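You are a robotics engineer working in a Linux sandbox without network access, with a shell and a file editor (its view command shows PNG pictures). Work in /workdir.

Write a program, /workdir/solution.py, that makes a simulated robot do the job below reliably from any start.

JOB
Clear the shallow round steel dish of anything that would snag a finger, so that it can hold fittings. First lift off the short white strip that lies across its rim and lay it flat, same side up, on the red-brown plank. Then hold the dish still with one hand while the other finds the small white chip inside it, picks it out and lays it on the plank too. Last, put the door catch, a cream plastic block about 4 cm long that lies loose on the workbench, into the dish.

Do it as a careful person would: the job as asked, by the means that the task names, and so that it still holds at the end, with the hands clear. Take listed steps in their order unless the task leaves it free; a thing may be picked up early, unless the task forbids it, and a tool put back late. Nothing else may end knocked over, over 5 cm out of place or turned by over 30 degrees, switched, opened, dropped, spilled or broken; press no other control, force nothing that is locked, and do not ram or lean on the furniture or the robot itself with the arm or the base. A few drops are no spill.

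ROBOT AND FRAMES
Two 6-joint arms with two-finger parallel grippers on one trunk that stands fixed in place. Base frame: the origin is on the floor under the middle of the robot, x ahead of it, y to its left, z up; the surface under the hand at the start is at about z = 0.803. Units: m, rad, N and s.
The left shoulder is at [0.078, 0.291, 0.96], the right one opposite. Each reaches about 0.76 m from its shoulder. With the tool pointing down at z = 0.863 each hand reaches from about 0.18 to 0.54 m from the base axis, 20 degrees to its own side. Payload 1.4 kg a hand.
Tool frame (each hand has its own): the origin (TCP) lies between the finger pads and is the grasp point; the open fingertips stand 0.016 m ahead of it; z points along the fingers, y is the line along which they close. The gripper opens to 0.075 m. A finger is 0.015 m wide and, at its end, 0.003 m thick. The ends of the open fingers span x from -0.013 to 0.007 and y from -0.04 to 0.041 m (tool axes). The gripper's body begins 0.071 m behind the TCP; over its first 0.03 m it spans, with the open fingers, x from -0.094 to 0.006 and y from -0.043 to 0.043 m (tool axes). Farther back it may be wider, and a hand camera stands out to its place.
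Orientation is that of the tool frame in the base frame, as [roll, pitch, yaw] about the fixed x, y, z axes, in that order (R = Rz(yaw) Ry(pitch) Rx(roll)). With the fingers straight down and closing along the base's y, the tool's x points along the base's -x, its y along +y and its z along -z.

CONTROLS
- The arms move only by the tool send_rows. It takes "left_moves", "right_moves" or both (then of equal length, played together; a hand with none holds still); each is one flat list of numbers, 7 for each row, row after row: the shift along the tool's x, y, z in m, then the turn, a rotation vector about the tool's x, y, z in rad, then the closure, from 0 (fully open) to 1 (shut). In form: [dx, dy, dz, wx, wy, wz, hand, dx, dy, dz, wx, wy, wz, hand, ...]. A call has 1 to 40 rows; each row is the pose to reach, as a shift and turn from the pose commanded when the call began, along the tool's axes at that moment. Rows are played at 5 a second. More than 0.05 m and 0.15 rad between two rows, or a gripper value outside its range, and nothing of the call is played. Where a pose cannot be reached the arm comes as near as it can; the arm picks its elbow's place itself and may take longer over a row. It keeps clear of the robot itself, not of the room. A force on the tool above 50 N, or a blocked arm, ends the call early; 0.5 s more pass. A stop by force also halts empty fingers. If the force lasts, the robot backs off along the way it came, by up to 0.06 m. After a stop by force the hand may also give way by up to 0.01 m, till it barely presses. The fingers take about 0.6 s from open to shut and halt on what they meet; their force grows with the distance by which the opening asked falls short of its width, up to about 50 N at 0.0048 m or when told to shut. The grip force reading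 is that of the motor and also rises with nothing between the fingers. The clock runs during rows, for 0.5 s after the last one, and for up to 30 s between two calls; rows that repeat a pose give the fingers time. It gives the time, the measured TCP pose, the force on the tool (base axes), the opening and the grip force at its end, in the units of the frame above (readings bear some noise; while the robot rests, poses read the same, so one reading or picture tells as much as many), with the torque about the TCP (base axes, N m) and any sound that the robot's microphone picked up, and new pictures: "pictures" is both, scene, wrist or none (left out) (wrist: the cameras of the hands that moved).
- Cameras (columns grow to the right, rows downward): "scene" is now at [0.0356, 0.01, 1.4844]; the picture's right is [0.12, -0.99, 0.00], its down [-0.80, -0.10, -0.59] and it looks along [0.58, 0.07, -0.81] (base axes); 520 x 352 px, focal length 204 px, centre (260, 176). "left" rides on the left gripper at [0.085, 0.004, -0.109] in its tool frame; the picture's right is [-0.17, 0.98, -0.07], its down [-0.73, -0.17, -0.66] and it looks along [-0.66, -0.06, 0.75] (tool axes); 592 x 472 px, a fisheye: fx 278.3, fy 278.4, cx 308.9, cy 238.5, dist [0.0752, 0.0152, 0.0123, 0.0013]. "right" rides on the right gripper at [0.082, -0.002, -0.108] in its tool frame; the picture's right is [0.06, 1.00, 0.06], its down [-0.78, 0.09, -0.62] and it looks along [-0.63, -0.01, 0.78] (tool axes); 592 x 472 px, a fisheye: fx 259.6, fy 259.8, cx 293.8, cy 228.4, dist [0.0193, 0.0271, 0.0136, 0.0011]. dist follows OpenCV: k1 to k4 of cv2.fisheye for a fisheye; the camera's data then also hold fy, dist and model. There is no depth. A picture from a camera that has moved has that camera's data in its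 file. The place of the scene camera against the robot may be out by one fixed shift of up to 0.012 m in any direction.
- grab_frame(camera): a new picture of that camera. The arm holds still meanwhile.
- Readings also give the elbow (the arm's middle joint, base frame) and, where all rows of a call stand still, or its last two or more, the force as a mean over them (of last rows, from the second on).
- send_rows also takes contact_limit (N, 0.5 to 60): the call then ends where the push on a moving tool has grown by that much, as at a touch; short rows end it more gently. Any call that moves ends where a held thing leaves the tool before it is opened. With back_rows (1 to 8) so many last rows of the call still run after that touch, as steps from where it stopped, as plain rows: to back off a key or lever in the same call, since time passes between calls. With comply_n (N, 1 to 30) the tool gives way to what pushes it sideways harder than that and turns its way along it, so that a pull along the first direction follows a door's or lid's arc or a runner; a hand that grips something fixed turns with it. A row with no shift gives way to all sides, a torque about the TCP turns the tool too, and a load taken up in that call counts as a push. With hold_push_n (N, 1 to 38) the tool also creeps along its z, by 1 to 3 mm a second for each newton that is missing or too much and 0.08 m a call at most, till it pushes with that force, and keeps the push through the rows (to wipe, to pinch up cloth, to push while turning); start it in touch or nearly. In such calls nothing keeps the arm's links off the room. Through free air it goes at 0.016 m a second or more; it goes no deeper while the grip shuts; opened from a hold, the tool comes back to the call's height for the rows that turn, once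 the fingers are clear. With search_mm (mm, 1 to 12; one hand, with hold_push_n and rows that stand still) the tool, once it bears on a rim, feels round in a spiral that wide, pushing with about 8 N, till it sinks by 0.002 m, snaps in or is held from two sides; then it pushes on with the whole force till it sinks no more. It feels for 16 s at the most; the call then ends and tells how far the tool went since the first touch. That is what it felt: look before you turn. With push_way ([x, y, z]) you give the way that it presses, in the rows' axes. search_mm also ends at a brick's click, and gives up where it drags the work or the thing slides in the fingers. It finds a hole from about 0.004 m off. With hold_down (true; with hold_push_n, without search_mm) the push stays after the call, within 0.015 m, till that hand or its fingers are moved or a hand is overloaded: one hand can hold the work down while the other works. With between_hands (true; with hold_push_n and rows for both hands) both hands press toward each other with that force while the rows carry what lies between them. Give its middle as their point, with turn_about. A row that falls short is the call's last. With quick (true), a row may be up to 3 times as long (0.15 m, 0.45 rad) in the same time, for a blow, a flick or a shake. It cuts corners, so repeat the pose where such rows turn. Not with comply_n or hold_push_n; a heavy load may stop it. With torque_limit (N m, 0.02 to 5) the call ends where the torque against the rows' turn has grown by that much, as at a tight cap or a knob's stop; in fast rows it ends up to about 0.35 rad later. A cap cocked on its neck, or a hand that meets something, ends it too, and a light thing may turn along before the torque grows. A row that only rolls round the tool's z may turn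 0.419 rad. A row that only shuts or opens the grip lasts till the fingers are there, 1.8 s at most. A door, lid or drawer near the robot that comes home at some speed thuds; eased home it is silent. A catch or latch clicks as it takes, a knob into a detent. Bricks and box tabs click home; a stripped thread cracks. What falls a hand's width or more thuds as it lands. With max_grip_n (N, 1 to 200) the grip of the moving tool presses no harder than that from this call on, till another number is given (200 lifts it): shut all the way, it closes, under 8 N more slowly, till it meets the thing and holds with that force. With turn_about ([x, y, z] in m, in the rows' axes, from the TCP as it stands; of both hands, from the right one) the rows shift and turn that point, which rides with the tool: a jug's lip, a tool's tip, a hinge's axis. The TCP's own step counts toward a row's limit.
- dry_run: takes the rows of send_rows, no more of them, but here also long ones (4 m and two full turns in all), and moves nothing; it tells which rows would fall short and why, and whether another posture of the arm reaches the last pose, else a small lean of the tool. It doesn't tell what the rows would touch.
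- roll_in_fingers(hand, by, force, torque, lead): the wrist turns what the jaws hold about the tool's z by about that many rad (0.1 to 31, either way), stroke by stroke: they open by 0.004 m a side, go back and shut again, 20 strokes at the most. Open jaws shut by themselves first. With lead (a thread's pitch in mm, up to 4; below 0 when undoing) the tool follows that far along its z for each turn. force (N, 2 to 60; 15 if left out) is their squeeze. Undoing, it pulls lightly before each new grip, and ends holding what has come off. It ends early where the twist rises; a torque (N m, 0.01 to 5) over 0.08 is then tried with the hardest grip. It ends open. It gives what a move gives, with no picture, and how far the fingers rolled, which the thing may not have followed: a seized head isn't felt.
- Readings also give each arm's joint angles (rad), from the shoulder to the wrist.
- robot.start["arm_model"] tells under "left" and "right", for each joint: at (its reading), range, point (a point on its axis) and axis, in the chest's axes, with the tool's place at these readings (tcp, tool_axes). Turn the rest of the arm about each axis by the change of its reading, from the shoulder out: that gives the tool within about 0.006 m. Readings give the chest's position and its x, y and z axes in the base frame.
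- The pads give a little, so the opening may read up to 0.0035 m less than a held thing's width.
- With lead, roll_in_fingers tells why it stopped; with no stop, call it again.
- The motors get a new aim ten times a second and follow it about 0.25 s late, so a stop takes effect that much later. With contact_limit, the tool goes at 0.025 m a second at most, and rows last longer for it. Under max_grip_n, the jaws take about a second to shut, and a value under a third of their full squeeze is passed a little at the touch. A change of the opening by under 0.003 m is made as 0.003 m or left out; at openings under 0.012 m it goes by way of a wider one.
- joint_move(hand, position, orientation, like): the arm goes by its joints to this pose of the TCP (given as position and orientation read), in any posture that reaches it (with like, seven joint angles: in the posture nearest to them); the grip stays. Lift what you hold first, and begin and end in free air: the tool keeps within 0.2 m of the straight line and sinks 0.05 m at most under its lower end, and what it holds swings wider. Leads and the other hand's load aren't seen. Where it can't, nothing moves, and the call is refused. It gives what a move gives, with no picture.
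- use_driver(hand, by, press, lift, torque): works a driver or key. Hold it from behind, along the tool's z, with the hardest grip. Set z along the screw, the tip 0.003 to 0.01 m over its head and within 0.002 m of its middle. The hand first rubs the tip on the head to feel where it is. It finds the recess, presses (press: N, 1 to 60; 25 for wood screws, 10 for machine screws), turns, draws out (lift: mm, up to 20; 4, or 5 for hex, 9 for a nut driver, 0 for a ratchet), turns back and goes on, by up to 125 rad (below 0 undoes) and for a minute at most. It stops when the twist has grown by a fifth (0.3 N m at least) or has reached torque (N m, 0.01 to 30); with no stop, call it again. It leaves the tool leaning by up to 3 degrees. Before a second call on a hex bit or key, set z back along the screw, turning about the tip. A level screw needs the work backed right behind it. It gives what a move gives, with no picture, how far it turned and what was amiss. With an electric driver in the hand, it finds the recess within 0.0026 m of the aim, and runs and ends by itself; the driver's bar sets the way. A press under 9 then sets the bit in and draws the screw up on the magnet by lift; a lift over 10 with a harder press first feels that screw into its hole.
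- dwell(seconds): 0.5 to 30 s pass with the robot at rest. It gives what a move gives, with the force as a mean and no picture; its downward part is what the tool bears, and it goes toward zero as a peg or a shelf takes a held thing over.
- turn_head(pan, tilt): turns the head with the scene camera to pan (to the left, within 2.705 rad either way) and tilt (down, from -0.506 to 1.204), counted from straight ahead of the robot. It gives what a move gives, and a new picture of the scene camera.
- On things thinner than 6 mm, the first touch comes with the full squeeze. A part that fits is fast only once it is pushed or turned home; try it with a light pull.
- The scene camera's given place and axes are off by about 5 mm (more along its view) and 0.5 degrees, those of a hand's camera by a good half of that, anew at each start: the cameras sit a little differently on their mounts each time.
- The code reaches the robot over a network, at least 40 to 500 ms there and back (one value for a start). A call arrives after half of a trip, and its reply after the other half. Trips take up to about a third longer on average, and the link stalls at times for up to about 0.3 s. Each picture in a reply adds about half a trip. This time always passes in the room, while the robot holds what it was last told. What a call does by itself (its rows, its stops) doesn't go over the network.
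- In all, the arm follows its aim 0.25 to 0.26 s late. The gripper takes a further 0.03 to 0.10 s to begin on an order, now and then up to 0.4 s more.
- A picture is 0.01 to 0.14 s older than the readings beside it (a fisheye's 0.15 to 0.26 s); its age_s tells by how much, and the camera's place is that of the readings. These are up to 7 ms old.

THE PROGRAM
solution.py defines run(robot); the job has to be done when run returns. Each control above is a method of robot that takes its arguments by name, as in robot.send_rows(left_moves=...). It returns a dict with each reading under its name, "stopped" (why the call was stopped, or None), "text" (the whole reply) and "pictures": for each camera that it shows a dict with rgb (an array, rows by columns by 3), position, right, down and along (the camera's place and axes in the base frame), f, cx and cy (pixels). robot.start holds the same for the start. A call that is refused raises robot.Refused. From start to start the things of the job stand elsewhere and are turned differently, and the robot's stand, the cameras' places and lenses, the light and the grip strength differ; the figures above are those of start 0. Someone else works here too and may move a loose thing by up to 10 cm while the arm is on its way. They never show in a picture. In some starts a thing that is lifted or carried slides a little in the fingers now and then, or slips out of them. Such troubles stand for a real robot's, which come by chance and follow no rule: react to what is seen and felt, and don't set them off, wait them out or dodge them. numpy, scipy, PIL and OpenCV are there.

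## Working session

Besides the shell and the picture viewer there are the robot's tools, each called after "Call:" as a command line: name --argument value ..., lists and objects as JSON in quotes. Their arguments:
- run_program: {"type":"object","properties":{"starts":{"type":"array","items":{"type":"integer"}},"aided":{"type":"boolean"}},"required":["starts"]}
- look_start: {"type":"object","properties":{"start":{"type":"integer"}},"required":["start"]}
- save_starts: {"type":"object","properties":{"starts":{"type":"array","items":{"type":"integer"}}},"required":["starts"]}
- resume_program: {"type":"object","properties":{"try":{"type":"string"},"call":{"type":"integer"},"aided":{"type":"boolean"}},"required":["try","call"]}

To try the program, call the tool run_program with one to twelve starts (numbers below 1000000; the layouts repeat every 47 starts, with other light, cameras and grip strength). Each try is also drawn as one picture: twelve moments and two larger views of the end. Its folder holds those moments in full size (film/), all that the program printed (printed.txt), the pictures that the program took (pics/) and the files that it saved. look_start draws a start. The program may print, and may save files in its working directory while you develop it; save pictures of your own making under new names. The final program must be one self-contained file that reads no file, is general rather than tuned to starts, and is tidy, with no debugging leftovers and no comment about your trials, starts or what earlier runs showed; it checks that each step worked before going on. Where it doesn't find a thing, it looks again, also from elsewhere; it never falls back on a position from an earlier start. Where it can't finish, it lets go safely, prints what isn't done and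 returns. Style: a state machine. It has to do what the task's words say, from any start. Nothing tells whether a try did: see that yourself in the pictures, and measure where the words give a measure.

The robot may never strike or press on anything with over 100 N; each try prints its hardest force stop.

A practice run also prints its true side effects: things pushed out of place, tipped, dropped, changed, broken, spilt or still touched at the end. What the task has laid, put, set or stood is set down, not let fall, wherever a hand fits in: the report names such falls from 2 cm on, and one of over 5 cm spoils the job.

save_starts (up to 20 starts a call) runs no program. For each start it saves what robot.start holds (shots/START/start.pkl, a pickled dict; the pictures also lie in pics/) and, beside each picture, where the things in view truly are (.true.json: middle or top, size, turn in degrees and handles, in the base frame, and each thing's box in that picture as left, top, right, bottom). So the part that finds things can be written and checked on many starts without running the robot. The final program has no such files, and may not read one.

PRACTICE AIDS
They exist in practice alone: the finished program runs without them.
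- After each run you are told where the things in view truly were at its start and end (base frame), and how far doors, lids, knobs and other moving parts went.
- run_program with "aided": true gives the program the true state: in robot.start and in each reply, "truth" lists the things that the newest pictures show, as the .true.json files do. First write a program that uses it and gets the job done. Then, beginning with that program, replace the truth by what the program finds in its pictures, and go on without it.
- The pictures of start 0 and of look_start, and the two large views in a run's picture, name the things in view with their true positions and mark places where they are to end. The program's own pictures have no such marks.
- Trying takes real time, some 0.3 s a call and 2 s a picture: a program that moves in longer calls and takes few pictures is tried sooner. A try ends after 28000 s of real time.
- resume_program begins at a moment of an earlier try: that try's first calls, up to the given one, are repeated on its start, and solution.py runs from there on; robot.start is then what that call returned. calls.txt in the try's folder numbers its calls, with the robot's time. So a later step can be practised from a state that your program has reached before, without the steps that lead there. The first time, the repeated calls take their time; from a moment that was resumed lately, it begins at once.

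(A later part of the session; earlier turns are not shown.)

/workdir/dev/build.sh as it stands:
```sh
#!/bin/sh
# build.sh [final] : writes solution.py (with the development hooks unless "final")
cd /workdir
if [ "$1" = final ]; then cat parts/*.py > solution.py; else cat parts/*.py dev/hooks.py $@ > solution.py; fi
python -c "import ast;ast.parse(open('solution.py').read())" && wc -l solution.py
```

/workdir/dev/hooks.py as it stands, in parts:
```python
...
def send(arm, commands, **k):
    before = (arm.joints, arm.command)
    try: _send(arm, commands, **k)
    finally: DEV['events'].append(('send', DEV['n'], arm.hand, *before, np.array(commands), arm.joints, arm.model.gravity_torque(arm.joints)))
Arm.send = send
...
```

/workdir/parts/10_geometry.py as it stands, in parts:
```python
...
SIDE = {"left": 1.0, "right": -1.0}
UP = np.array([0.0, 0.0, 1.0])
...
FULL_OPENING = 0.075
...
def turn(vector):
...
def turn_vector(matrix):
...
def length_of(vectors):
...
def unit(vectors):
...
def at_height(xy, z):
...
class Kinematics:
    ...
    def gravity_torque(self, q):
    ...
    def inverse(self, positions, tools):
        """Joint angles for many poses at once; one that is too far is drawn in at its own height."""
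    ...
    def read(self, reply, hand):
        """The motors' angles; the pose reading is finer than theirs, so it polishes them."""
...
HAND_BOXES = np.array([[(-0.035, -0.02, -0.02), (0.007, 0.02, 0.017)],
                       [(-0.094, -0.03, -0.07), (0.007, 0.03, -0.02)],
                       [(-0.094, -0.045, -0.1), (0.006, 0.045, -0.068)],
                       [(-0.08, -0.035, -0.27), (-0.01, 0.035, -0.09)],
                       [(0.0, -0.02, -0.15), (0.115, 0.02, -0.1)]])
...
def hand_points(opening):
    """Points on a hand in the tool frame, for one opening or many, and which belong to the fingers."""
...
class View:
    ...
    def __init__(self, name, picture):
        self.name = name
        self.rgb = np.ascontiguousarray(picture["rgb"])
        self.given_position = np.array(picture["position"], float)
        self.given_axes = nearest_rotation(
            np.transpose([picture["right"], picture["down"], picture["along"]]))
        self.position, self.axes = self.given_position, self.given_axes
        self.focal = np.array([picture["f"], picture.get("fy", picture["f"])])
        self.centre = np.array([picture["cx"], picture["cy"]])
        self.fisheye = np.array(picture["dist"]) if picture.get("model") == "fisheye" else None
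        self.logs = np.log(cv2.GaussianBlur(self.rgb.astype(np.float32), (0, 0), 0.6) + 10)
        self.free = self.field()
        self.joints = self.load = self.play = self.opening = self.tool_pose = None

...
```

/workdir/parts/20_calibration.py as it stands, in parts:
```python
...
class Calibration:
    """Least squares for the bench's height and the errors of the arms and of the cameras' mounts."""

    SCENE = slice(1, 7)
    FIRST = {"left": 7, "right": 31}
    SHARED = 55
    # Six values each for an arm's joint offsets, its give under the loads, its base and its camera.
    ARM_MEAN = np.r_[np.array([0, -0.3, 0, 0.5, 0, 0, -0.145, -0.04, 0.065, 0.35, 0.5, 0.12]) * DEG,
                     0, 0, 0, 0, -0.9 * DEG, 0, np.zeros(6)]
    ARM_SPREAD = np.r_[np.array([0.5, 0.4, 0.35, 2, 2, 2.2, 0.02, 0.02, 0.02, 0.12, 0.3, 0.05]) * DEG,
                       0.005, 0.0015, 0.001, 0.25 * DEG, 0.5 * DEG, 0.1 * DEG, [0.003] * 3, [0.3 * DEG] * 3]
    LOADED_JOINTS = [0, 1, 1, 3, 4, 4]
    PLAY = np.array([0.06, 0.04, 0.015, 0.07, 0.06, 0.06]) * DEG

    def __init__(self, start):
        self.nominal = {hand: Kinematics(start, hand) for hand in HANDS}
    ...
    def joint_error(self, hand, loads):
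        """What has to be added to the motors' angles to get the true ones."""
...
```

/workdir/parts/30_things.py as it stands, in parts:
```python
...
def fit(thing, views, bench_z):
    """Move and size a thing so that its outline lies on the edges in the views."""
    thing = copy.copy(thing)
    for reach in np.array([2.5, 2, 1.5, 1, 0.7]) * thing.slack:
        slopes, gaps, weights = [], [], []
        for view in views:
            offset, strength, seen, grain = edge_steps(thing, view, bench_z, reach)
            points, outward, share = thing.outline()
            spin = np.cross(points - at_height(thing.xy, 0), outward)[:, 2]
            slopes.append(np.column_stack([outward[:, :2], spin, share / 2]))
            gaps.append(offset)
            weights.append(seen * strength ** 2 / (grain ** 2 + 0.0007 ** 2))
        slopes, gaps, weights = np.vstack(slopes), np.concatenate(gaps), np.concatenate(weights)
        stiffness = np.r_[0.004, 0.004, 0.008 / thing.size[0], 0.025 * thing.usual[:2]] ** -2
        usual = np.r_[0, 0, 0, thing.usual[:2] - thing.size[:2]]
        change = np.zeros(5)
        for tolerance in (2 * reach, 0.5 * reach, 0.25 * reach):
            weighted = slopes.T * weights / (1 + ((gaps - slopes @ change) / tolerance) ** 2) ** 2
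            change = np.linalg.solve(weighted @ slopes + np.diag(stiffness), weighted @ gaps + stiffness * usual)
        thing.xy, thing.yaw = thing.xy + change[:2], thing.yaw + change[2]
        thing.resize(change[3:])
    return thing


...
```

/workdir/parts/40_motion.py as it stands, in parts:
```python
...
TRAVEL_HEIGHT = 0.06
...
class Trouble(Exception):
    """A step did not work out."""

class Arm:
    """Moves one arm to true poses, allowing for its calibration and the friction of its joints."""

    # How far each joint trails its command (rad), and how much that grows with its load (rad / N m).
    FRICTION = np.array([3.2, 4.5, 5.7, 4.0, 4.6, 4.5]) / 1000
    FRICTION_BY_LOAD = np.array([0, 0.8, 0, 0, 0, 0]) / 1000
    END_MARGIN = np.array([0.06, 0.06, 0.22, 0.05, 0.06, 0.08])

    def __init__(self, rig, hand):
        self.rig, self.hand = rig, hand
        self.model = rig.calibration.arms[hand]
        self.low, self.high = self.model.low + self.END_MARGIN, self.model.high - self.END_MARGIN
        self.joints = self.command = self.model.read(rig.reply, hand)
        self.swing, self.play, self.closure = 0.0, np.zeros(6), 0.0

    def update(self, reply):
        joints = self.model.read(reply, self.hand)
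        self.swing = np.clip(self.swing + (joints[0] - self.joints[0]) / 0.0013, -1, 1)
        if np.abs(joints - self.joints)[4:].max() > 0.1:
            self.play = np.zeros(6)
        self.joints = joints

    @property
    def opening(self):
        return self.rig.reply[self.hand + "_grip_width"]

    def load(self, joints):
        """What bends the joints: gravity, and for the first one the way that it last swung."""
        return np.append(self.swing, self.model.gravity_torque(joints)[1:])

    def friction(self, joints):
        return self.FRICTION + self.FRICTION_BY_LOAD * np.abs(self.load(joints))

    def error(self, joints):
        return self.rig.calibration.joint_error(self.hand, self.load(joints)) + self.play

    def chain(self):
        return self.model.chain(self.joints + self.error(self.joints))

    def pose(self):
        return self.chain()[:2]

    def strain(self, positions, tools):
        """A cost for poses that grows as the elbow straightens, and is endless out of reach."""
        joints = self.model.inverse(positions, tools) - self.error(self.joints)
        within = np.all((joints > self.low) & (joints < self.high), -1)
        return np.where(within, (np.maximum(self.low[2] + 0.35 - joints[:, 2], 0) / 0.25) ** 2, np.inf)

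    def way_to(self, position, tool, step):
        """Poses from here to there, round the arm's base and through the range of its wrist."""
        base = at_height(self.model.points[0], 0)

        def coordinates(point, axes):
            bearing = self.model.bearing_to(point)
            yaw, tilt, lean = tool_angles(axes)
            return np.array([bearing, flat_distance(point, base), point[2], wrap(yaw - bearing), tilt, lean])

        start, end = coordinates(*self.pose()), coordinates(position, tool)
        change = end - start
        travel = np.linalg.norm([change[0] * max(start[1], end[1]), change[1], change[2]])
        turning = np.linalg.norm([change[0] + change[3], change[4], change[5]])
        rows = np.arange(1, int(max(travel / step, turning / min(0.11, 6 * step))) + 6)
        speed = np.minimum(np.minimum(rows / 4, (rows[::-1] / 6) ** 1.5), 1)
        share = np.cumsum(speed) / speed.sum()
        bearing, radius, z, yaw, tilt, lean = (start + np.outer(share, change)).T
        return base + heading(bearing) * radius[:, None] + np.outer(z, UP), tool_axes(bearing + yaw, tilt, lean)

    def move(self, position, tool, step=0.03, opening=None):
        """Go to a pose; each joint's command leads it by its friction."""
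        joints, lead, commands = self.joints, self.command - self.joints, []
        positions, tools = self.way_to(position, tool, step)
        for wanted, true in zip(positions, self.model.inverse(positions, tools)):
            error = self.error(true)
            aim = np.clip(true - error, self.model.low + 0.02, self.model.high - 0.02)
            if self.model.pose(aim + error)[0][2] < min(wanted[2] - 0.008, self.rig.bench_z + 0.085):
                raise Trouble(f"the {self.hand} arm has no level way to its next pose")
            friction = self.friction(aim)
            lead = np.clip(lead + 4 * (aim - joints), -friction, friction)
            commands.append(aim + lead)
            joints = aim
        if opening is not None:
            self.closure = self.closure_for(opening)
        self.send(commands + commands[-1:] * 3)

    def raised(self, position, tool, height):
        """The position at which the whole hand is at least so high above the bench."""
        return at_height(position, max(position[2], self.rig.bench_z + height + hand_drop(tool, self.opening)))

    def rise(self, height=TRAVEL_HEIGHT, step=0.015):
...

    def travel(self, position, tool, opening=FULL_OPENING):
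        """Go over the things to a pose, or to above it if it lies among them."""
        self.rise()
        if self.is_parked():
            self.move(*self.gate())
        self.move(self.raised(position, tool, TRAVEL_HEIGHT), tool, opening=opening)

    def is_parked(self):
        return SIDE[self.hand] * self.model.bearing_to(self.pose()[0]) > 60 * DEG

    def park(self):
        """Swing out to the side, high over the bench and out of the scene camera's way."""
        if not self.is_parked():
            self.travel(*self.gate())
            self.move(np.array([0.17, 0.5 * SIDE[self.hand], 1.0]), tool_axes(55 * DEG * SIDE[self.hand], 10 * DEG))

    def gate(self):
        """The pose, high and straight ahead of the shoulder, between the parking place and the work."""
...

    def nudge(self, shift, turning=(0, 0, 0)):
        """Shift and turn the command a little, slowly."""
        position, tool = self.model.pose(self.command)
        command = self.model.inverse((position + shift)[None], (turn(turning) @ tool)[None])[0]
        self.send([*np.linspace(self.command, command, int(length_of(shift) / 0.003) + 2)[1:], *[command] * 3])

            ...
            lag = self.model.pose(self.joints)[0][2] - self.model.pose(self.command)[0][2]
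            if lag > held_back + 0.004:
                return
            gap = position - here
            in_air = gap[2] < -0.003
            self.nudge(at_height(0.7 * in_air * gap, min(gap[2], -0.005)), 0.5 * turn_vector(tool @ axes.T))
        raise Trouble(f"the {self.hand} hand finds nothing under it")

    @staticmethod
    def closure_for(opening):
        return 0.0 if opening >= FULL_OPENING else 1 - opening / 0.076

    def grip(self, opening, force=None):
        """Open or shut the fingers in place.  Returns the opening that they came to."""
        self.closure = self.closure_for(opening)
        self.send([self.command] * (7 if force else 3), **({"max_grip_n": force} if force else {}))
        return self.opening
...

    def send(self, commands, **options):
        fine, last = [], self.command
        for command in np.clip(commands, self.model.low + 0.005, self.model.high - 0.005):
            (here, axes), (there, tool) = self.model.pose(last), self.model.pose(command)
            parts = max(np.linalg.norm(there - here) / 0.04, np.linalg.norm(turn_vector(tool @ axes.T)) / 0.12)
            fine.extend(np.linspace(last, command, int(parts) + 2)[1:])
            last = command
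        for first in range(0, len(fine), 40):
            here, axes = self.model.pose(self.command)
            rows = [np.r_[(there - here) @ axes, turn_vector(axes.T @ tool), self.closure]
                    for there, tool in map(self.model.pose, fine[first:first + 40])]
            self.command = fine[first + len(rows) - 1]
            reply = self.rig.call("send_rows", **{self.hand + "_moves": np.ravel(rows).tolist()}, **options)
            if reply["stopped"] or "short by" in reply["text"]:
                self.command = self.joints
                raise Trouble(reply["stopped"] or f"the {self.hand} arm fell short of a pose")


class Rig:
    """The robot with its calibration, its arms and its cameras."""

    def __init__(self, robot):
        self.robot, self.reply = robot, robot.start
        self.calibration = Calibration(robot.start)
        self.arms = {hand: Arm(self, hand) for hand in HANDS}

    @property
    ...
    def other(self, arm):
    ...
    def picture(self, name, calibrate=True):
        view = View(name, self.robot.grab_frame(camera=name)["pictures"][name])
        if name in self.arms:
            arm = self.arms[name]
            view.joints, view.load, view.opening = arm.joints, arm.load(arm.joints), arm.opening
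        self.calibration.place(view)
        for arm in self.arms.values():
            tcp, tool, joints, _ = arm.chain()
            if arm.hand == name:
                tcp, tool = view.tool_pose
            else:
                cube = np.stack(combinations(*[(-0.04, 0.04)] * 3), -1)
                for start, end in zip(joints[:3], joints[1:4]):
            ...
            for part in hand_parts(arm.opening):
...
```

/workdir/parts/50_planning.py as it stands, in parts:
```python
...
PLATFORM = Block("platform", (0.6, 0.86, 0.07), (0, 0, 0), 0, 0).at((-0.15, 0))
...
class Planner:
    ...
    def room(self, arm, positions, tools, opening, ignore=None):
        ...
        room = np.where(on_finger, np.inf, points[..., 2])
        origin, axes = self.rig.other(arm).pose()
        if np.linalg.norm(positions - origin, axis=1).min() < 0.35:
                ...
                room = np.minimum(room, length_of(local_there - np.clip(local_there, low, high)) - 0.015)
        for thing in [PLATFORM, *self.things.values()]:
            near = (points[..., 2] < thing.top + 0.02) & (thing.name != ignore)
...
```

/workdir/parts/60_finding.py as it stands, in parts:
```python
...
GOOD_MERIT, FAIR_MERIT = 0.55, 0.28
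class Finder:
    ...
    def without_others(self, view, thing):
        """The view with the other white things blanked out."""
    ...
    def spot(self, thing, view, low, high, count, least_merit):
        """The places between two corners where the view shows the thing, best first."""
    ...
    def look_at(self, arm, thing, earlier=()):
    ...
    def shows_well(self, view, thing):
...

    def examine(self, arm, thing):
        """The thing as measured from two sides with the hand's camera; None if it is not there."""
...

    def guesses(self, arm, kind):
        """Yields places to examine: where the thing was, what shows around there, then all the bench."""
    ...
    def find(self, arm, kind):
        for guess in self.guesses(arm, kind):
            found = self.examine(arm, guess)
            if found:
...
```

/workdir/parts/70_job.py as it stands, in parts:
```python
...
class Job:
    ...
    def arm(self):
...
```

```bash
cd /workdir && python - <<'E'
def sub(p,pairs):
    s=open(p).read()
    for a,b in pairs:
        assert s.count(a)==1,(p,a,s.count(a))
        s=s.replace(a,b)
    open(p,'w').write(s)
def between(p,a,b,new):
    s=open(p).read();i=s.index(a);j=s.index(b,i);open(p,'w').write(s[:i]+new+s[j:])
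open('dev/ed.py','w').write('''def sub(p,pairs):
    s=open(p).read()
    for a,b in pairs:
        assert s.count(a)==1,(p,a,s.count(a))
        s=s.replace(a,b)
    open(p,'w').write(s)
def between(p,a,b,new):
    s=open(p).read();i=s.index(a);j=s.index(b,i);open(p,'w').write(s[:i]+new+s[j:])
G,C,T,M,P,F,J=['/workdir/parts/'+n+'.py' for n in '10_geometry 20_calibration 30_things 40_motion 50_planning 60_finding 70_job'.split()]
''')
exec(open('dev/ed.py').read())
sub(C,[("[0, -0.3, 0, 0.5, 0, 0, -0.145, -0.04, 0.065, 0.35, 0.5, 0.12]","[0, 0.1, 0, 0, 0, 0, -0.14, -0.04, 0.06, 0.42, 0.55, 0.12]")])
between(M,'class Arm:','    def way_to(','''class Arm:
    """Moves one arm to true poses, allowing for its calibration and the friction of its joints.

    joints and command are the motors' angles, as read and as asked; ways tells on which side of
    their backlash the first two joints rest.
    """

    # How far each joint trails its command (rad), and how much that grows with its load (rad / N m).
    FRICTION = np.array([3.2, 4.5, 5.7, 4.0, 4.6, 4.5]) / 1000
    FRICTION_BY_LOAD = np.array([0, 0.8, 0, 0, 0, 0]) / 1000
    BACKLASH = 0.0025
    END_MARGIN = np.array([0.06, 0.06, 0.22, 0.05, 0.06, 0.08])

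    def __init__(self, rig, hand):
        self.rig, self.hand = rig, hand
        self.nominal = rig.calibration.nominal[hand]
        self.low, self.high = self.nominal.low + self.END_MARGIN, self.nominal.high - self.END_MARGIN
        self.joints = self.command = self.nominal.read(rig.reply, hand)
        self.ways, self.closure = np.zeros(2), 0.0

    def update(self, reply):
        joints = self.nominal.read(reply, self.hand)
        self.ways = np.clip(self.ways + (joints - self.joints)[:2] / self.BACKLASH, -1, 1)
        self.joints = joints

    @property
    def model(self):
        return self.rig.calibration.model(self.hand)

    @property
    def opening(self):
        return self.rig.reply[self.hand + "_grip_width"]

    def loads(self, joints, ways):
        """What bends the joints, in the order of Calibration.LOADED_JOINTS."""
        torque = self.nominal.gravity_torque(joints)
        return np.r_[ways, torque[[1, 3, 4]], np.tanh(torque[4] / 0.05)]

    def friction(self, joints):
        return self.FRICTION + self.FRICTION_BY_LOAD * np.abs(self.nominal.gravity_torque(joints))

    def error(self, joints, ways):
        return self.rig.calibration.joint_error(self.hand, self.loads(joints, ways))

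    def true_joints(self):
        return self.joints + self.error(self.joints, self.ways)

    def motors_for(self, true, ways):
        rough = true - self.error(true, ways)
        return np.clip(true - self.error(rough, ways), self.nominal.low + 0.02, self.nominal.high - 0.02)

    def chain(self):
        return self.model.chain(self.true_joints())

    def pose(self):
        return self.chain()[:2]

    def strain(self, positions, tools):
        """A cost for poses that grows as the elbow straightens, and is endless out of reach."""
        joints = self.model.inverse(positions, tools) - self.error(self.joints, self.ways)
        within = np.all((joints > self.low) & (joints < self.high), -1)
        return np.where(within, (np.maximum(self.low[2] + 0.35 - joints[:, 2], 0) / 0.25) ** 2, np.inf)

    def distance(self, points):
        """Distance from points to the hand, or to an upright wall along the arm and all beyond it."""
        origin, axes, joints, _ = self.chain()
        span, offset = (joints[3] - joints[0])[:2], (points - joints[0])[..., :2]
        beyond = offset @ unit(span) - length_of(span)
        inward = SIDE[self.hand] * offset @ unit(span[::-1] * [1, -1])
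        nearest = np.where(beyond > 0, np.hypot(beyond, np.maximum(inward, 0)), inward) - 0.05
        local = (points - origin) @ axes
        for low, high in HAND_BOXES:
            nearest = np.minimum(nearest, length_of(local - np.clip(local, low, high)))
        return nearest

''')
between(M,'    def move(self','    def raised(','''    def move(self, position, tool, step=0.03, opening=None):
        """Go to a pose; each joint's command leads it by its friction."""
        last, ways, lead, commands = self.true_joints(), self.ways, self.command - self.joints, []
        positions, tools = self.way_to(position, tool, step)
        for wanted, true in zip(positions, self.model.inverse(positions, tools)):
            ways = np.clip(ways + (true - last)[:2] / self.BACKLASH, -1, 1)
            aim = self.motors_for(true, ways)
            height = self.model.pose(aim + self.error(aim, ways))[0][2]
            if height < min(wanted[2] - 0.008, self.rig.bench_z + 0.085):
                raise Trouble(f"the {self.hand} arm has no level way to its next pose")
            friction = self.friction(aim)
            lead, last = np.clip(lead + 4 * (true - last), -friction, friction), true
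            commands.append(aim + lead)
        if opening is not None:
            self.closure = self.closure_for(opening)
        self.send(commands + commands[-1:] * 3)

''')
between(M,'    def travel(self','    def is_parked(','''    def travel(self, position, tool, opening=FULL_OPENING):
        """Go over the things and round the other arm to a pose, or to above it if it lies among them."""
        self.rise()
        if self.is_parked():
            self.move(*self.gate())
        position = self.raised(position, tool, TRAVEL_HEIGHT)
        positions, tools = self.way_to(position, tool, 0.03)
        points = positions[:, None] + hand_points(FULL_OPENING)[0] @ tools.transpose(0, 2, 1)
        if self.rig.other(self).distance(points).min() < 0.012:
            base, outward = self.model.points[0], turn(0.25 * SIDE[self.hand] * UP)
            for point, axes in (self.pose(), (position, tool)):
                self.move(base + outward @ (point - base), outward @ axes, opening=opening)
        self.move(position, tool, opening=opening)

''')
between(M,'    def nudge(self','    @staticmethod','''    def nudge(self, true):
        """Move the command slowly toward these joint angles, taking up most of the friction at once."""
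        change = true - self.true_joints()
        ways = np.sign(change) * (np.abs(change) > 0.0008)
        slack = np.maximum(0.7 * self.friction(self.joints) - ways * (self.command - self.joints), 0)
        aim = self.motors_for(true, np.where(ways[:2], ways[:2], self.ways))
        command = self.command + 0.9 * (aim - self.joints) + ways * slack
        rows = int(length_of(self.model.pose(true)[0] - self.pose()[0]) / 0.003) + 2
        self.send([*np.linspace(self.command + ways * slack, command, rows), *[command] * 3])

    def settle(self, position, tool, tolerance=0.0012):
        """Creep to a pose close by, through free air."""
        true = self.model.inverse(position[None], tool[None])[0]
        position = self.model.pose(true)[0]
        for _ in range(8):
            here, axes = self.pose()
            gap, turning = position - here, turn_vector(tool @ axes.T)
            if max(length_of(gap[:2]), abs(gap[2]) / 1.5, length_of(turning) / 10) < tolerance:
                return
            self.nudge(true)
        if length_of(position - self.pose()[0]) > 0.008:
            raise Trouble(f"the {self.hand} hand does not get to its pose")

    def bears_down(self):
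        """Whether the command lies farther below the hand than friction accounts for."""
        here, _, points, axes = self.chain()
        held_back = np.abs(np.cross(axes, here - points)[:, 2]) @ self.friction(self.joints)
        return self.nominal.pose(self.joints)[0][2] - self.nominal.pose(self.command)[0][2] > held_back + 0.002

    def touch_down(self, position, tool):
        """Sink step by step onto what lies at a pose."""
        for _ in range(14):
            height = self.pose()[0][2]
            lower = at_height(position, min(height - 0.003, max(position[2] + 0.003, height - 0.006)))
            self.nudge(self.model.inverse(lower[None], tool[None])[0])
            if self.pose()[0][2] > (height + lower[2]) / 2 and self.bears_down():
                return
        raise Trouble(f"the {self.hand} hand finds nothing under it")

''')
s=open(M).read();i=s.index('    def send(self');j=s.index('class Rig')
s=s[:i]+s[i:j].replace('self.model.','self.nominal.')+s[j:];open(M,'w').write(s)
sub(M,[("view.joints, view.load, view.opening = arm.joints, arm.load(arm.joints), arm.opening","view.joints, view.loads, view.opening = arm.joints, arm.loads(arm.joints, arm.ways), arm.opening"),
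("""            if name in self.arms:
                self.arms[name].play = view.play
""","")])
sub(G,[("self.joints = self.load = self.play","self.joints = self.loads = self.play")])
between(P,'        origin, axes = self.rig.other','        for thing in [PLATFORM','''        if not self.rig.other(arm).is_parked():
            room = np.minimum(room, self.rig.other(arm).distance(points + self.rig.bench_z * UP) - 0.015)
''')
sub(T,[("for reach in np.array([2.5, 2, 1.5, 1, 0.7]) * thing.slack:","for reach in np.array([max(2.5, 0.08 * thing.size[0] / thing.slack), 2, 1.5, 1, 0.7]) * thing.slack:")])
between(F,'    def examine(self','    def guesses(','''    def examine(self, arm, thing, patience):
        """The thing as measured from two sides with the hand's camera; None if too many looks miss it."""
        ready = [view for view in self.recent[-2:] if view.name == arm.hand and self.shows_well(view, thing)]
        tried, good = [], []
        while len(good) < 2:
            if len(tried) - len(good) > (2 if good else patience):
                return None
            view = ready.pop() if ready else self.look_at(arm, thing, tried)
            if view is None:
                return None
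            tried.append(view)
            reach = 0.01 if good else 0.04
            for thing in self.spot(thing, view, thing.xy - reach, thing.xy + reach, 2, GOOD_MERIT)[:1]:
                good.append(self.without_others(view, thing))
        return fit(thing, good, self.rig.bench_z)

''')
sub(F,[("found = self.examine(arm, guess)","found = self.examine(arm, guess, patience=2 if guess.inside else 0)")])
sub('dev/hooks.py',[("arm.model.gravity_torque","arm.nominal.gravity_torque")])
E
grep -n "calibration.arms\|\.swing\|\.play" parts/*.py dev/plan_test.py; dev/build.sh
```

```text
parts/10_geometry.py:241:        self.joints = self.loads = self.play = self.opening = self.tool_pose = None
parts/20_calibration.py:158:        view.tool_pose, view.play = (tcp, tool), play
1711 solution.py
```

Call:
run_program --starts '[7,20,22,0]' --aided true

```text
start 7: the program ran to its end; ended at 419 s after 181 calls; force stops 0; side effects: none; picture: runs/010_start7/film.png
truly, at the start (base frame, m): short trim strip middle [0.619, 0.057, 0.833], turned 93.0 degrees; hardwood plank middle [0.533, -0.237, 0.804], turned -142.0 degrees; steel parts dish middle [0.619, 0.057, 0.813], turned 93.0 degrees; plastic chip middle [0.62, 0.034, 0.801], turned 93.0 degrees; door catch middle [0.476, 0.211, 0.807], turned 113.0 degrees
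truly, at the end (base frame, m): short trim strip middle [0.506, -0.26, 0.815], turned 39.0 degrees; hardwood plank middle [0.533, -0.235, 0.804], turned -142.0 degrees; steel parts dish middle [0.623, 0.057, 0.813], turned 91.0 degrees; plastic chip middle [0.602, -0.171, 0.814], turned 100.0 degrees; door catch middle [0.61, 0.062, 0.811], turned 70.0 degrees
take: the door catch is no longer where it was
Done: the strip and the chip lie on the plank, the door catch in the dish.

start 20: the program ran to its end; ended at 294 s after 109 calls; force stops 0; side effects: none; picture: runs/010_start20/film.png
truly, at the start (base frame, m): short trim strip middle [0.633, 0.036, 0.843], turned 93.0 degrees; hardwood plank middle [0.554, -0.221, 0.813], turned 147.0 degrees; steel parts dish middle [0.633, 0.036, 0.822], turned 93.0 degrees; door catch middle [0.515, 0.175, 0.815], turned 157.0 degrees; screw tub middle [0.624, -0.6, 0.846], turned 70.0 degrees
truly, at the end (base frame, m): short trim strip middle [0.633, 0.036, 0.843], turned 93.0 degrees; hardwood plank middle [0.554, -0.221, 0.813], turned 147.0 degrees; steel parts dish middle [0.633, 0.036, 0.822], turned 93.0 degrees; plastic chip middle [0.634, 0.011, 0.809], turned 93.0 degrees; door catch middle [0.515, 0.175, 0.815], turned 157.0 degrees
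take: the strip is no longer where it was
take: the strip is no longer where it was
take: the strip is no longer where it was
take: the strip is no longer where it was
take: the strip is no longer where it was
take: the strip is no longer where it was
take: the strip is no longer where it was
take: the strip is no longer where it was
take: the strip is no longer where it was
take: the strip is no longer where it was
Not done: lay the strip on the plank; lay the chip on the plank while the dish is held; put the door catch into the dish

start 22: the program ran to its end; ended at 452 s after 180 calls; force stops 0; side effects: none; picture: runs/010_start22/film.png
truly, at the start (base frame, m): short trim strip middle [0.636, 0.02, 0.829], turned 84.0 degrees; hardwood plank middle [0.529, -0.194, 0.8], turned -11.0 degrees; steel parts dish middle [0.636, 0.02, 0.809], turned 84.0 degrees; plastic chip middle [0.634, -0.003, 0.796], turned 84.0 degrees; door catch middle [0.5, 0.224, 0.802], turned -17.0 degrees
truly, at the end (base frame, m): short trim strip middle [0.531, -0.195, 0.811], turned -11.0 degrees; hardwood plank middle [0.532, -0.193, 0.8], turned -11.0 degrees; steel parts dish middle [0.646, 0.023, 0.809], turned 87.0 degrees; plastic chip middle [0.667, -0.221, 0.809], turned 108.0 degrees; door catch middle [0.639, 0.028, 0.806], turned 60.0 degrees; screw tub middle [0.527, -0.587, 0.834], turned 67.0 degrees
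Done: the strip and the chip lie on the plank, the door catch in the dish.

start 0: the program ran to its end; ended at 390 s after 162 calls; force stops 0; side effects: none; picture: runs/010_start0/film.png
truly, at the start (base frame, m): short trim strip middle [0.495, 0.116, 0.843], turned 96.0 degrees; hardwood plank middle [0.529, -0.198, 0.812], turned 44.0 degrees; steel parts dish middle [0.495, 0.116, 0.821], turned 96.0 degrees; plastic chip middle [0.497, 0.092, 0.808], turned 96.0 degrees; door catch middle [0.461, 0.243, 0.813], turned -176.0 degrees; screw tub middle [0.509, -0.526, 0.845], turned 56.0 degrees; yellow duster middle [0.522, -0.714, 0.804], its own corners [[0.677, -0.825, 0.804], [0.635, -0.569, 0.804], [0.375, -0.608, 0.804], [0.417, -0.864, 0.804]], 100% lying open; hand brush middle [0.753, -0.61, 0.842], turned 106.0 degrees
truly, at the end (base frame, m): short trim strip middle [0.532, -0.199, 0.823], turned 44.0 degrees; hardwood plank middle [0.529, -0.198, 0.812], turned 44.0 degrees; steel parts dish middle [0.494, 0.118, 0.821], turned 95.0 degrees; plastic chip middle [0.625, -0.094, 0.822], turned 105.0 degrees; door catch middle [0.493, 0.116, 0.817], turned -141.0 degrees; screw tub middle [0.509, -0.526, 0.845], turned 56.0 degrees
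Done: the strip and the chip lie on the plank, the door catch in the dish.
```

```bash
cd /workdir && cat > dev/show.sh <<'E'
#!/bin/sh
# show.sh run from-regex [lines]
sed -n "/$2/,\$p" /workdir/runs/$1/dev.txt | grep -v " pic \|cand" | sed 's/  */ /g; s/\[ /[/g; s/ \]/]/g; s/ t [0-9]*$//; s/ cpu.*//' | cut -c1-170 | head -${3:-60}
E
chmod +x dev/show.sh; dev/show.sh 010_start20 "== locate" 9; dev/show.sh 010_start7 "== take door" 22; dev/show.sh 010_start22 "== take strip" 150
```

```text
== locate strip call 43
 FOUND dish xy [631.2 30.9] yaw -0.0 size [136.1 136.1 37.7] foot 0.0 slope 0.00 ERR [-1.8 -5.1] yaw -3.0
 FOUND strip xy [631.6 32.4] yaw 93.3 size [182.9 20.6 6.] foot 37.7 slope 0.00 ERR [-1.4 -3.6] yaw 0.3
== take strip call 43
 #44 move r to [631.3 -14.3] h 68.3 ang [83.3 51. -12.] err [-0.5 1.3 -1.4] [-0.4 -0.3 -0.] F [-7.1, -3.0, -0.8] w 42.1
 still strip False before 0.64 1.00 after 0.33 1.00 shift [0.2 -13.7]
!! TROUBLE take Trouble('the strip is no longer where it was')
== recover strip call 45
== locate strip call 45
== take door catch call 140
 TRUTH catch [0.547, 0.196, 0.807] 110.0 tilt 0 [0.795, 0.819] 
 #141 move l to [484.1 205.9] h 59.8 ang [23.6 30. 0.] err [-0.4 0.2 -0.5] [-0.1 0.2 0.2] F [3.4, -1.7, -0.1] w 34.8
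 still door catch False before 0.02 1.00 after 0.02 1.00 shift [6.4 -8.]
!! TROUBLE take Trouble('the door catch is no longer where it was')
== recover door catch call 142
== locate door catch call 142
 #143 move l to [605.1 123.4] h 112.6 ang [76.4 0. -30.] err [-2.8 -2.8 -3.3] [0.1 0.7 -0.4] F [-2.9, 1.4, -0.6] w 74.8
 #145 move l to [594.3 55.8] h 102.1 ang [76.4 10. -30.] err [-0.3 -0.2 -0.4] [-0.1 0.3 -0.1] F [-4.9, 4.8, -0.4] w 74.8
 FOUND dish xy [626.1 52.6] yaw 0.0 size [128.8 128.8 35.7] foot 0.0 slope 0.00 ERR [8.1 -5.4] yaw -2.0
 #147 move l to [502.7 269.7] h 103.1 ang [87.7 -0. 0.] err [0.2 -0.3 -0.4] [0.1 -0. 0.1] F [5.2, 0.4, -0.6] w 74.8
 #149 move l to [548.6 202.3] h 92.4 ang [87.8 -0. -15.] err [-1.1 -0.1 1.1] [-0.2 0.4 -0.1] F [2.4, 0.8, -0.1] w 74.8
 FOUND door catch xy [557.4 192.] yaw 19.6 size [40.2 19.2 22.] foot 0.0 slope 0.00 ERR [10.4 -4.] yaw -0.4
== take door catch call 150
 #151 move l to [555. 191.2] h 59.8 ang [19.6 30. 0.] err [-0.5 0.3 -0.4] [-0.1 0.2 0.5] F [5.8, -1.7, -0.4] w 34.8
 still door catch True before 1.00 1.00 after 1.00 1.00 shift [1.3 0.3]
 #153 move l to [555.1 191.1] h 31.8 ang [19.6 30. 0.] err [-0.9 -1.2 0.2] [-0. 0.2 0.3] F [0.0, 0.4, 1.7] w 34.8
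 #154 settle l to [555.1 191.1] h 31.8 ang [19.6 30. 0.] err [-0.5 -0.7 0.2] [0. 0.2 -0.3] F [1.3, -0.3, 0.6] w 34.8
 #156 settle l to [555.1 191.1] h 5.0 ang [19.6 30. 0.] err [0.5 0.3 0.7] [0.1 -0.1 0.1] F [0.2, -0.3, 1.5] w 34.8
 #157 grip l [0.0, 25.0] w 19.6 gf 21.3 F [1.1, -1.3, 1.8] at [555.1 192. 816.2]
== carry door catch call 157
 TRUTH catch [0.545, 0.196, 0.856] 110.0 tilt 1 [0.844, 0.868] 
== take strip call 48
 #49 move r to [639.9 -22.4] h 68.3 ang [73.8 48. -12.] err [-1.1 -0.7 -3.6] [-0.2 0.4 -0.1] F [4.0, 2.0, -0.7] w 42.2
 still strip True before 1.00 1.00 after 1.00 1.00 shift [-1.8 3.7]
 #51 move r to [637.4 -21.7] h 56.5 ang [73.8 48. -12.] err [-0.3 -1.2 -1.6] [0.1 0.3 -0.2] F [9.2, 2.4, 0.1] w 42.2
 #52 settle r to [637.4 -21.7] h 56.5 ang [73.8 48. -12.] err [-0. 0.5 1.1] [-0.1 -0. 0.2] F [-8.1, -3.4, -0.1] w 42.2
 #54 settle r to [637.4 -21.7] h 29.3 ang [73.8 48. -12.] err [-0. 0.1 0.3] [-0. 0. -0.1] F [-0.1, -0.7, 1.9] w 42.2
 TRUTH strip [0.641, 0.021, 0.829] 74.0 tilt 1 [0.826, 0.832] 
 TRUTH dish [0.638, 0.021, 0.809] 83.0 tilt 0 [0.791, 0.826] 
 TRUTH chip [0.635, -0.002, 0.796] 84.0 tilt 0 [0.795, 0.798] 
 #55 grip r [0.0, 25.0] w 19.2 gf 22.9 F [-3.2, -0.6, 0.1] at [638.6 -20.5 828.2]
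== carry strip call 55
 TRUTH strip [0.639, 0.021, 0.852] 74.0 tilt 0 [0.849, 0.856] 
 TRUTH dish [0.638, 0.021, 0.809] 84.0 tilt 0 [0.791, 0.826] 
 #56 move r to [638.6 -20.5] h 54.6 ang [73.8 48. -12.] err [-2.2 -0.3 -4.9] [-0.1 0.4 -0.1] F [-1.1, -0.7, -2.3] w 19.2
 TRUTH strip [0.644, 0.022, 0.866] 74.0 tilt 1 [0.863, 0.869] 
 TRUTH strip [0.64, 0.02, 0.85] 75.0 tilt 1 [0.846, 0.854] 
 TRUTH strip [0.643, 0.021, 0.855] 74.0 tilt 0 [0.852, 0.858] 
 #59 settle r to [638.6 -20.5] h 54.6 ang [73.8 48. -12.] err [0.2 0. -1.5] [-0.1 0.1 -0.] F [-3.3, -1.0, -1.6] w 19.2
 TRUTH strip [0.526, -0.194, 0.856] -11.0 tilt 1 [0.852, 0.859] 
 #60 move r to [495.6 -185.2] h 54.6 ang [-11.6 48. -12.] err [-1.3 0.6 -2.3] [0.2 0.4 0.] F [2.1, 1.0, -0.9] w 19.2
 still plank True before 0.55 0.60 after 0.54 0.62 shift [-2.4 2.4]
== set_down strip call 61
 TRUTH strip [0.526, -0.194, 0.833] -11.0 tilt 1 [0.829, 0.837] 
 #62 move r to [495.6 -185.2] h 30.3 ang [-11.6 48. -12.] err [-1.7 -0.1 -1.3] [0. 0.5 -0.] F [0.0, 0.1, 1.6] w 19.2
 TRUTH strip [0.527, -0.194, 0.826] -11.0 tilt 0 [0.823, 0.829] 
 TRUTH strip [0.526, -0.195, 0.824] -11.0 tilt 1 [0.82, 0.827] 
 TRUTH strip [0.528, -0.195, 0.824] -11.0 tilt 0 [0.821, 0.827] 
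 TRUTH strip [0.53, -0.194, 0.824] -11.0 tilt 1 [0.82, 0.828] 
 TRUTH plank [0.531, -0.194, 0.8] -11.0 tilt 0 [0.791, 0.808] 
 #67 touch r to [495.6 -185.2] h 20.3 ang [-11.6 48. -12.] err [2.6 0.3 -1.4] [0. -0.9 -0.] F [-2.5, -0.6, 4.3] w 19.2
 TRUTH strip [0.531, -0.195, 0.811] -11.0 tilt 0 [0.808, 0.813] 
 TRUTH plank [0.532, -0.193, 0.8] -11.0 tilt 0 [0.791, 0.808] 
 #68 grip r [0.0312] w 30.3 gf 0.0 F [-1.4, -0.2, 3.6] at [499.3 -185.8 823.8]
 #69 move r to [499.3 -185.8] h 63.6 ang [-12.2 49.4 -11.9] err [-0.8 -1. -1.7] [0.1 0. -0.1] F [0.0, 0.2, -2.6] w 30.3
== locate strip call 69
 #70 move r to [519.3 -223.3] h 179.1 ang [-27.9 20. 15.] err [-0.5 -0.2 -2.6] [0. 0.4 0.] F [-4.7, 0.6, -2.2] w 74.7
 #72 move r to [517.2 -182.9] h 155.7 ang [-87.9 -0. 15.] err [-0.3 -0.2 -0.8] [-0. 0.1 -0.1] F [5.2, 1.0, 1.2] w 74.7
 FOUND plank xy [541.8 -193.] yaw 168.5 size [376.7 97.7 17.7] foot 0.0 slope 0.00 ERR [9.8 0.] yaw -0.5
 FOUND strip xy [541.7 -194.6] yaw 169.5 size [171.5 20.3 6.] foot 17.7 slope 0.00 ERR [10.7 0.4] yaw 0.5
== hold_dish chip call 73
 #74 move r to [330. -290.] h 183.9 ang [-0. 15. 0.] err [-0.3 0.3 0.] [-0.2 -0.3 -0.2] F [1.9, -0.5, 1.0] w 74.7
 #75 move l to [330. 290.] h 183.9 ang [-0. 15. 0.] err [-1. -0.2 -0.4] [0.1 0.4 0.2] F [-1.7, 0.7, -1.4] w 75.1
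 #76 move l to [609. 98.3] h 133.7 ang [74.5 0. -30.] err [-0.5 1.9 -1.8] [0.1 0.3 -0.] F [-6.2, 1.9, -0.8] w 75.1
 #78 move l to [605.8 66.] h 122.4 ang [74.8 20. -30.] err [-0.3 0. -1.2] [-0.3 0.2 -0.3] F [-4.8, 3.4, -1.5] w 75.1
 FOUND dish xy [647.6 21.9] yaw 0.0 size [129.2 129.2 35.8] foot 0.0 slope 0.00 ERR [9.6 0.9] yaw 6.0
 #80 move l to [596.6 78.3] h 80.1 ang [39. 5. -30.] err [-0.9 -0.2 -1.3] [-0. -0. -0.] F [-6.6, 0.9, -0.3] w 29.2
 still dish True before 1.00 0.90 after 1.00 0.88 shift [-1.4 1.]
 #82 move l to [595.8 79.3] h 40.9 ang [39. 5. -30.] err [-1.6 0.8 -1.2] [0.1 0.1 0.1] F [0.3, -0.1, 1.6] w 29.2
 #82 settle l to [595.8 79.3] h 40.9 ang [39. 5. -30.] err [-1.6 0.8 -1.2] [0.1 0.1 0.1] F [0.3, -0.1, 1.6] w 29.2
 #89 settle l to [604.2 72.] h 21.9 ang [39. 5. -30.] err [0.6 0.7 -0.3] [-0.2 0.1 0.1] F [-6.8, 0.6, 0.5] w 29.2
 #90 grip l [0.0135] w 12.9 gf 0.1 F [-2.2, 0.8, 0.3] at [604.6 72.7 825.1]
 TRUTH dish [0.637, 0.022, 0.809] 84.0 tilt 0 [0.791, 0.826] 
 TRUTH chip [0.635, -0.001, 0.796] 84.0 tilt 0 [0.795, 0.798] 
 #91 grip l [0.0085] w 8.1 gf 0.1 F [-5.5, 0.4, 0.3] at [604.7 72.7 825.1]
 TRUTH dish [0.636, 0.024, 0.809] 84.0 tilt 0 [0.791, 0.826] 
 TRUTH chip [0.634, 0.0, 0.796] 84.0 tilt 0 [0.795, 0.798] 
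 #92 grip l [0.005] w 5.9 gf 0.0 F [-0.9, 0.1, 0.9] at [604.9 73. 825.1]
 TRUTH dish [0.639, 0.025, 0.81] 87.0 tilt 2 [0.79, 0.83] 
 TRUTH chip [0.638, 0.001, 0.799] 95.0 tilt 2 [0.797, 0.8] 
 #93 grip l [0.0015] w 3.0 gf 11.9 F [-3.4, 0.1, 0.6] at [605.2 72.8 825.4]
== locate chip call 93
 TRUTH chip [0.638, 0.001, 0.798] 95.0 tilt 2 [0.797, 0.8] 
 #94 move r to [559. -0.] h 135.0 ang [128.5 10. -30.] err [-1.6 -0.3 -1.9] [-0.2 0.3 -0.] F [-4.5, -3.2, -0.7] w 74.7
 #96 move r to [606.8 -35.] h 113.8 ang [128.6 10. -30.] err [-1.3 -0.2 -1.5] [-0.2 0.3 0.2] F [-6.7, -2.4, -1.5] w 74.7
 FOUND dish xy [649.9 24.9] yaw -0.0 size [127.8 127.8 35.4] foot 0.0 slope 0.00 ERR [10.9 -0.1] yaw 3.0
 FOUND chip xy [650. 2.6] yaw 5.4 size [17.8 18. 3.] foot 4.0 slope 0.00 ERR [12. 1.6] yaw 0.4
== take chip call 97
 TRUTH chip [0.639, 0.001, 0.798] 95.0 tilt 2 [0.797, 0.8] 
 #98 move r to [643.3 1.1] h 59.9 ang [10.4 45. -0.] err [-5.6 -2.7 -10.6] [-0.2 0.6 0.2] F [2.8, 0.6, -0.4] w 27.8
 still chip True before 0.99 0.15 after 0.95 0.35 shift [2. 2.9]
 #100 move r to [643.3 1.1] h 16.9 ang [10.4 45. -0.] err [-2.8 -1. -6.2] [-0.1 1. -0.1] F [-7.7, -4.1, 0.3] w 27.8
 #104 settle r to [643.3 1.1] h 16.9 ang [10.4 45. -0.] err [-0.6 0.2 -1.] [0. 0.1 0.1] F [-7.2, -3.9, 0.1] w 27.8
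 TRUTH dish [0.639, 0.025, 0.81] 87.0 tilt 1 [0.79, 0.829] 
 TRUTH chip [0.639, 0.001, 0.798] 95.0 tilt 1 [0.796, 0.8] 
 TRUTH dish [0.639, 0.025, 0.809] 87.0 tilt 1 [0.79, 0.829] 
 TRUTH chip [0.638, 0.001, 0.798] 95.0 tilt 1 [0.796, 0.799] 
 TRUTH dish [0.639, 0.024, 0.809] 86.0 tilt 1 [0.79, 0.829] 
 TRUTH chip [0.638, 0.001, 0.797] 95.0 tilt 1 [0.796, 0.799] 
 TRUTH dish [0.639, 0.025, 0.809] 86.0 tilt 1 [0.79, 0.828] 
 TRUTH dish [0.639, 0.024, 0.809] 86.0 tilt 1 [0.79, 0.828] 
 TRUTH dish [0.639, 0.025, 0.809] 87.0 tilt 1 [0.79, 0.829] 
 TRUTH chip [0.638, 0.001, 0.798] 95.0 tilt 1 [0.796, 0.799] 
 TRUTH chip [0.638, 0.001, 0.797] 95.0 tilt 1 [0.796, 0.799] 
 TRUTH dish [0.639, 0.025, 0.809] 86.0 tilt 1 [0.791, 0.827] 
 #116 touch r to [643.3 1.1] h 3.9 ang [10.4 45. -0.] err [0.7 -0.5 1.1] [0.2 -0.2 -0.3] F [6.4, 3.7, 2.1] w 27.8
 TRUTH dish [0.64, 0.026, 0.809] 87.0 tilt 0 [0.791, 0.827] 
 TRUTH chip [0.638, -0.002, 0.797] 99.0 tilt 1 [0.795, 0.799] 
 #117 grip r [0.0, 25.0] w 16.3 gf 22.7 F [-3.7, -2.6, 1.8] at [641.5 -1.3 810.9]
== carry chip call 117
 TRUTH dish [0.64, 0.026, 0.809] 87.0 tilt 1 [0.791, 0.827] 
 TRUTH chip [0.638, -0.004, 0.843] 99.0 tilt 1 [0.842, 0.845] 
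 #118 move r to [641.3 -1.4] h 53.9 ang [9.9 45. 0.] err [-1.8 -1.1 0.7] [-0.1 0.2 0.1] F [6.7, 3.2, 0.5] w 16.3
 #118 settle r to [641.3 -1.4] h 53.9 ang [9.9 45. 0.] err [-1.8 -1.1 0.7] [-0.1 0.2 0.1] F [6.7, 3.2, 0.5] w 16.3
 TRUTH chip [0.664, -0.222, 0.845] 107.0 tilt 1 [0.843, 0.846] 
 #119 move r to [672.5 -223.2] h 53.9 ang [18.5 45. 0.] err [-0.9 -0. -3.4] [-0.1 0.2 -0.3] F [6.4, 0.8, 0.8] w 16.3
 still plank True before 0.48 0.42 after 0.57 0.42 shift [-0.8 -4.6]
== set_down chip call 120
 TRUTH chip [0.663, -0.222, 0.822] 107.0 tilt 1 [0.82, 0.823] 
 #121 move r to [672.5 -223.2] h 29.6 ang [18.5 45. 0.] err [-1.1 -0.1 -1.6] [-0.2 0.4 0.1] F [-0.3, 0.5, 1.5] w 16.3
 TRUTH chip [0.664, -0.223, 0.819] 107.0 tilt 0 [0.817, 0.82] 
 TRUTH chip [0.664, -0.223, 0.814] 107.0 tilt 0 [0.813, 0.816] 
 TRUTH chip [0.663, -0.222, 0.809] 107.0 tilt 0 [0.808, 0.811] 
 TRUTH chip [0.665, -0.222, 0.809] 108.0 tilt 0 [0.808, 0.811] 
 TRUTH chip [0.667, -0.221, 0.809] 107.0 tilt 1 [0.808, 0.811] 
 #126 touch r to [672.5 -223.2] h 19.6 ang [18.5 45. 0.] err [2.3 0.9 -4.1] [0.1 -0.9 0.2] F [0.5, 0.2, 1.5] w 16.3
 TRUTH chip [0.667, -0.221, 0.809] 108.0 tilt 0 [0.808, 0.811] 
 #127 grip r [0.0283] w 28.1 gf 0.2 F [-4.3, -0.4, 1.3] at [674.7 -222.5 820.3]
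 #128 move r to [674.7 -222.5] h 59.9 ang [18.4 45.9 -0.1] err [-1.8 0. -4.6] [-0. 0.4 0.1] F [0.6, 0.2, -2.1] w 28.1
== locate chip call 128
 #129 move r to [672.9 -222.5] h 59.9 ang [18.5 45.4 -0.] err [-0.2 -0. -1.3] [-0. -0.1 0.] F [1.8, 0.4, -1.0] w 28.1
 #130 move r to [486.1 -188.9] h 148.2 ang [72.3 -0. -15.] err [-0.7 0.2 -0.6] [-0.1 0.3 -0.1] F [4.6, 2.0, 1.9] w 74.7
 #132 move r to [465.2 -109.3] h 144.5 ang [72.1 -0. -30.] err [-1.5 -0.2 -1.1] [0.2 0.3 0.2] F [2.2, 1.4, 0.0] w 74.7
 FOUND plank xy [541. -194.1] yaw 168.5 size [376.8 95.5 17.7] foot 0.0 slope 0.00 ERR [9. -1.1] yaw -0.5
 #134 move r to [618.7 -153.5] h 87.1 ang [87.2 -0. -30.] err [-2.7 -0.3 -2.9] [-0.6 0.6 -0.1] F [-6.4, -3.1, -0.6] w 74.7
 #136 move r to [599.2 -197.4] h 94.7 ang [107.2 10. -30.] err [-1.2 0.3 -2.5] [-0.1 0.3 -0.3] F [2.8, 1.6, 0.0] w 74.7
 FOUND chip xy [678.1 -221.2] yaw 17.7 size [17.9 18. 3.] foot 17.7 slope 0.00 ERR [11.1 -0.2] yaw -0.3
== free_dish door catch call 137
 TRUTH dish [0.64, 0.026, 0.809] 87.0 tilt 0 [0.791, 0.826] 
 #138 grip l [0.03] w 30.0 gf 0.1 F [-6.7, 1.4, 0.1] at [604.9 73.1 825.1]
 #139 move l to [595.4 81.4] h 42.9 ang [38.8 5. -29.9] err [-0.8 -0.2 -3.4] [-0.1 0.5 0.2] F [5.4, -1.3, -1.2] w 30.0
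 #140 move l to [594.6 81.2] h 68.7 ang [39.2 4.5 -29.7] err [-1.4 0.5 -4.6] [0.1 0.2 0.1] F [0.5, 0.4, -2.2] w 30.0
== locate door catch call 140
 #141 move r to [330. -290.] h 183.3 ang [-0. 15. 0.] err [-1.2 -0.1 0.6] [0. 0.1 -0.1] F [2.5, 0.5, 1.3] w 74.7
 #142 move r to [170. -500.] h 193.5 ang [-55. 10. 0.] err [-1.7 1.6 -1.8] [0.2 0.1 0.1] F [0.4, 1.0, -1.2] w 74.7
 #143 move l to [593.3 81.7] h 68.7 ang [39.4 4.4 -29.5] err [0.2 0.4 -2.] [0. -0.1 -0.] F [0.0, 0.1, -2.0] w 30.0
 #144 move l to [625.9 102.] h 108.0 ang [75. -0. -30.] err [-0.6 -0.4 -1.7] [0. 0.1 -0.3] F [-0.5, 0.7, -0.8] w 75.1
 #146 move l to [612.8 36.7] h 98.4 ang [75.2 10. -30.] err [0.6 0.8 -1.6] [-0.2 0.1 -0.1] F [-6.7, 4.3, -0.7] w 75.1
 FOUND dish xy [649.6 26.4] yaw 0.0 size [129. 129. 35.7] foot 0.0 slope 0.00 ERR [9.6 0.4] yaw 3.0
 #148 move l to [330. 290.] h 183.2 ang [-0. 15. 0.] err [0.1 0.6 -0.1] [0.1 0. 0.2] F [0.8, -1.2, -0.2] w 75.1
 #149 move l to [170. 500.] h 193.5 ang [55. 10. 0.] err [-0.8 -1.6 -2.4] [-0.4 0.2 -0.2] F [1.2, -1.2, -0.7] w 75.1
 #151 move l to [330. 290.] h 183.2 ang [-0. 15. 0.] err [0.3 0.2 0.5] [0. -0.1 0.2] F [-0.4, 1.2, -0.7] w 75.1
 #152 move l to [515.5 297.8] h 101.1 ang [70.9 0. -15.] err [-0.2 -0.1 -1.9] [0. 0. 0.] F [-4.0, -1.1, 0.0] w 75.1
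 #154 move l to [516.6 240.1] h 90.4 ang [90.7 -0. 0.] err [-0.3 1.9 -1.4] [0. 0.3 0.] F [-5.7, 1.1, -1.3] w 75.1
 FOUND door catch xy [510.5 225.2] yaw 73.3 size [39.9 19. 22.] foot 0.0 slope 0.00 ERR [10.5 1.2] yaw 0.3
== take door catch call 155
 #156 move l to [511.6 228.8] h 59.8 ang [-106.7 39. 0.] err [3.5 -0.1 -1.4] [-0.1 -0.9 -0.2] F [-6.4, -1.3, 0.0] w 35.2
 still door catch True before 1.00 1.00 after 1.00 1.00 shift [-0.4 -1.]
 #158 move l to [511.5 228.9] h 31.8 ang [-106.7 39. 0.] err [-1.3 0.4 -1.1] [0.1 0.2 0.] F [-0.5, -0.9, 1.0] w 35.2
 #160 settle l to [511.5 228.9] h 31.8 ang [-106.7 39. 0.] err [-0.4 0.2 -1.6] [0. 0.3 -0.1] F [-5.8, -0.4, -0.8] w 35.2
 #162 settle l to [511.5 228.9] h 4.8 ang [-106.7 39. 0.] err [0.1 0.5 -0.5] [0.1 -0. 0.1] F [-0.1, 0.6, 1.0] w 35.2
 TRUTH catch [0.499, 0.224, 0.802] -17.0 tilt 0 [0.791, 0.814] 
 #163 grip l [0.0, 25.0] w 19.2 gf 21.2 F [-4.7, -0.3, -0.2] at [510.1 229.1 807.]
== carry door catch call 163
 TRUTH catch [0.498, 0.224, 0.853] -17.0 tilt 0 [0.842, 0.864] 
 #164 move l to [510.1 229.1] h 52.8 ang [-106.5 39. 0.] err [-0.9 0.1 -0.8] [0. -0. -0.1] F [-0.7, -0.3, -1.6] w 19.2
 #164 settle l to [510.1 229.1] h 52.8 ang [-106.5 39. 0.] err [-0.9 0.1 -0.8] [0. -0. -0.1] F [-0.7, -0.3, -1.6] w 19.2
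 TRUTH catch [0.634, 0.035, 0.85] 61.0 tilt 0 [0.839, 0.861] 
 #165 move l to [642.7 31.9] h 52.8 ang [-30. 39. 0.] err [-4.7 2.5 -2.] [-0.1 0.1 0.2] F [-6.9, 3.8, -1.5] w 19.2
 still dish True before 0.72 0.92 after 0.81 0.92 shift [-3.2 2.4]
== set_down door catch call 166
```

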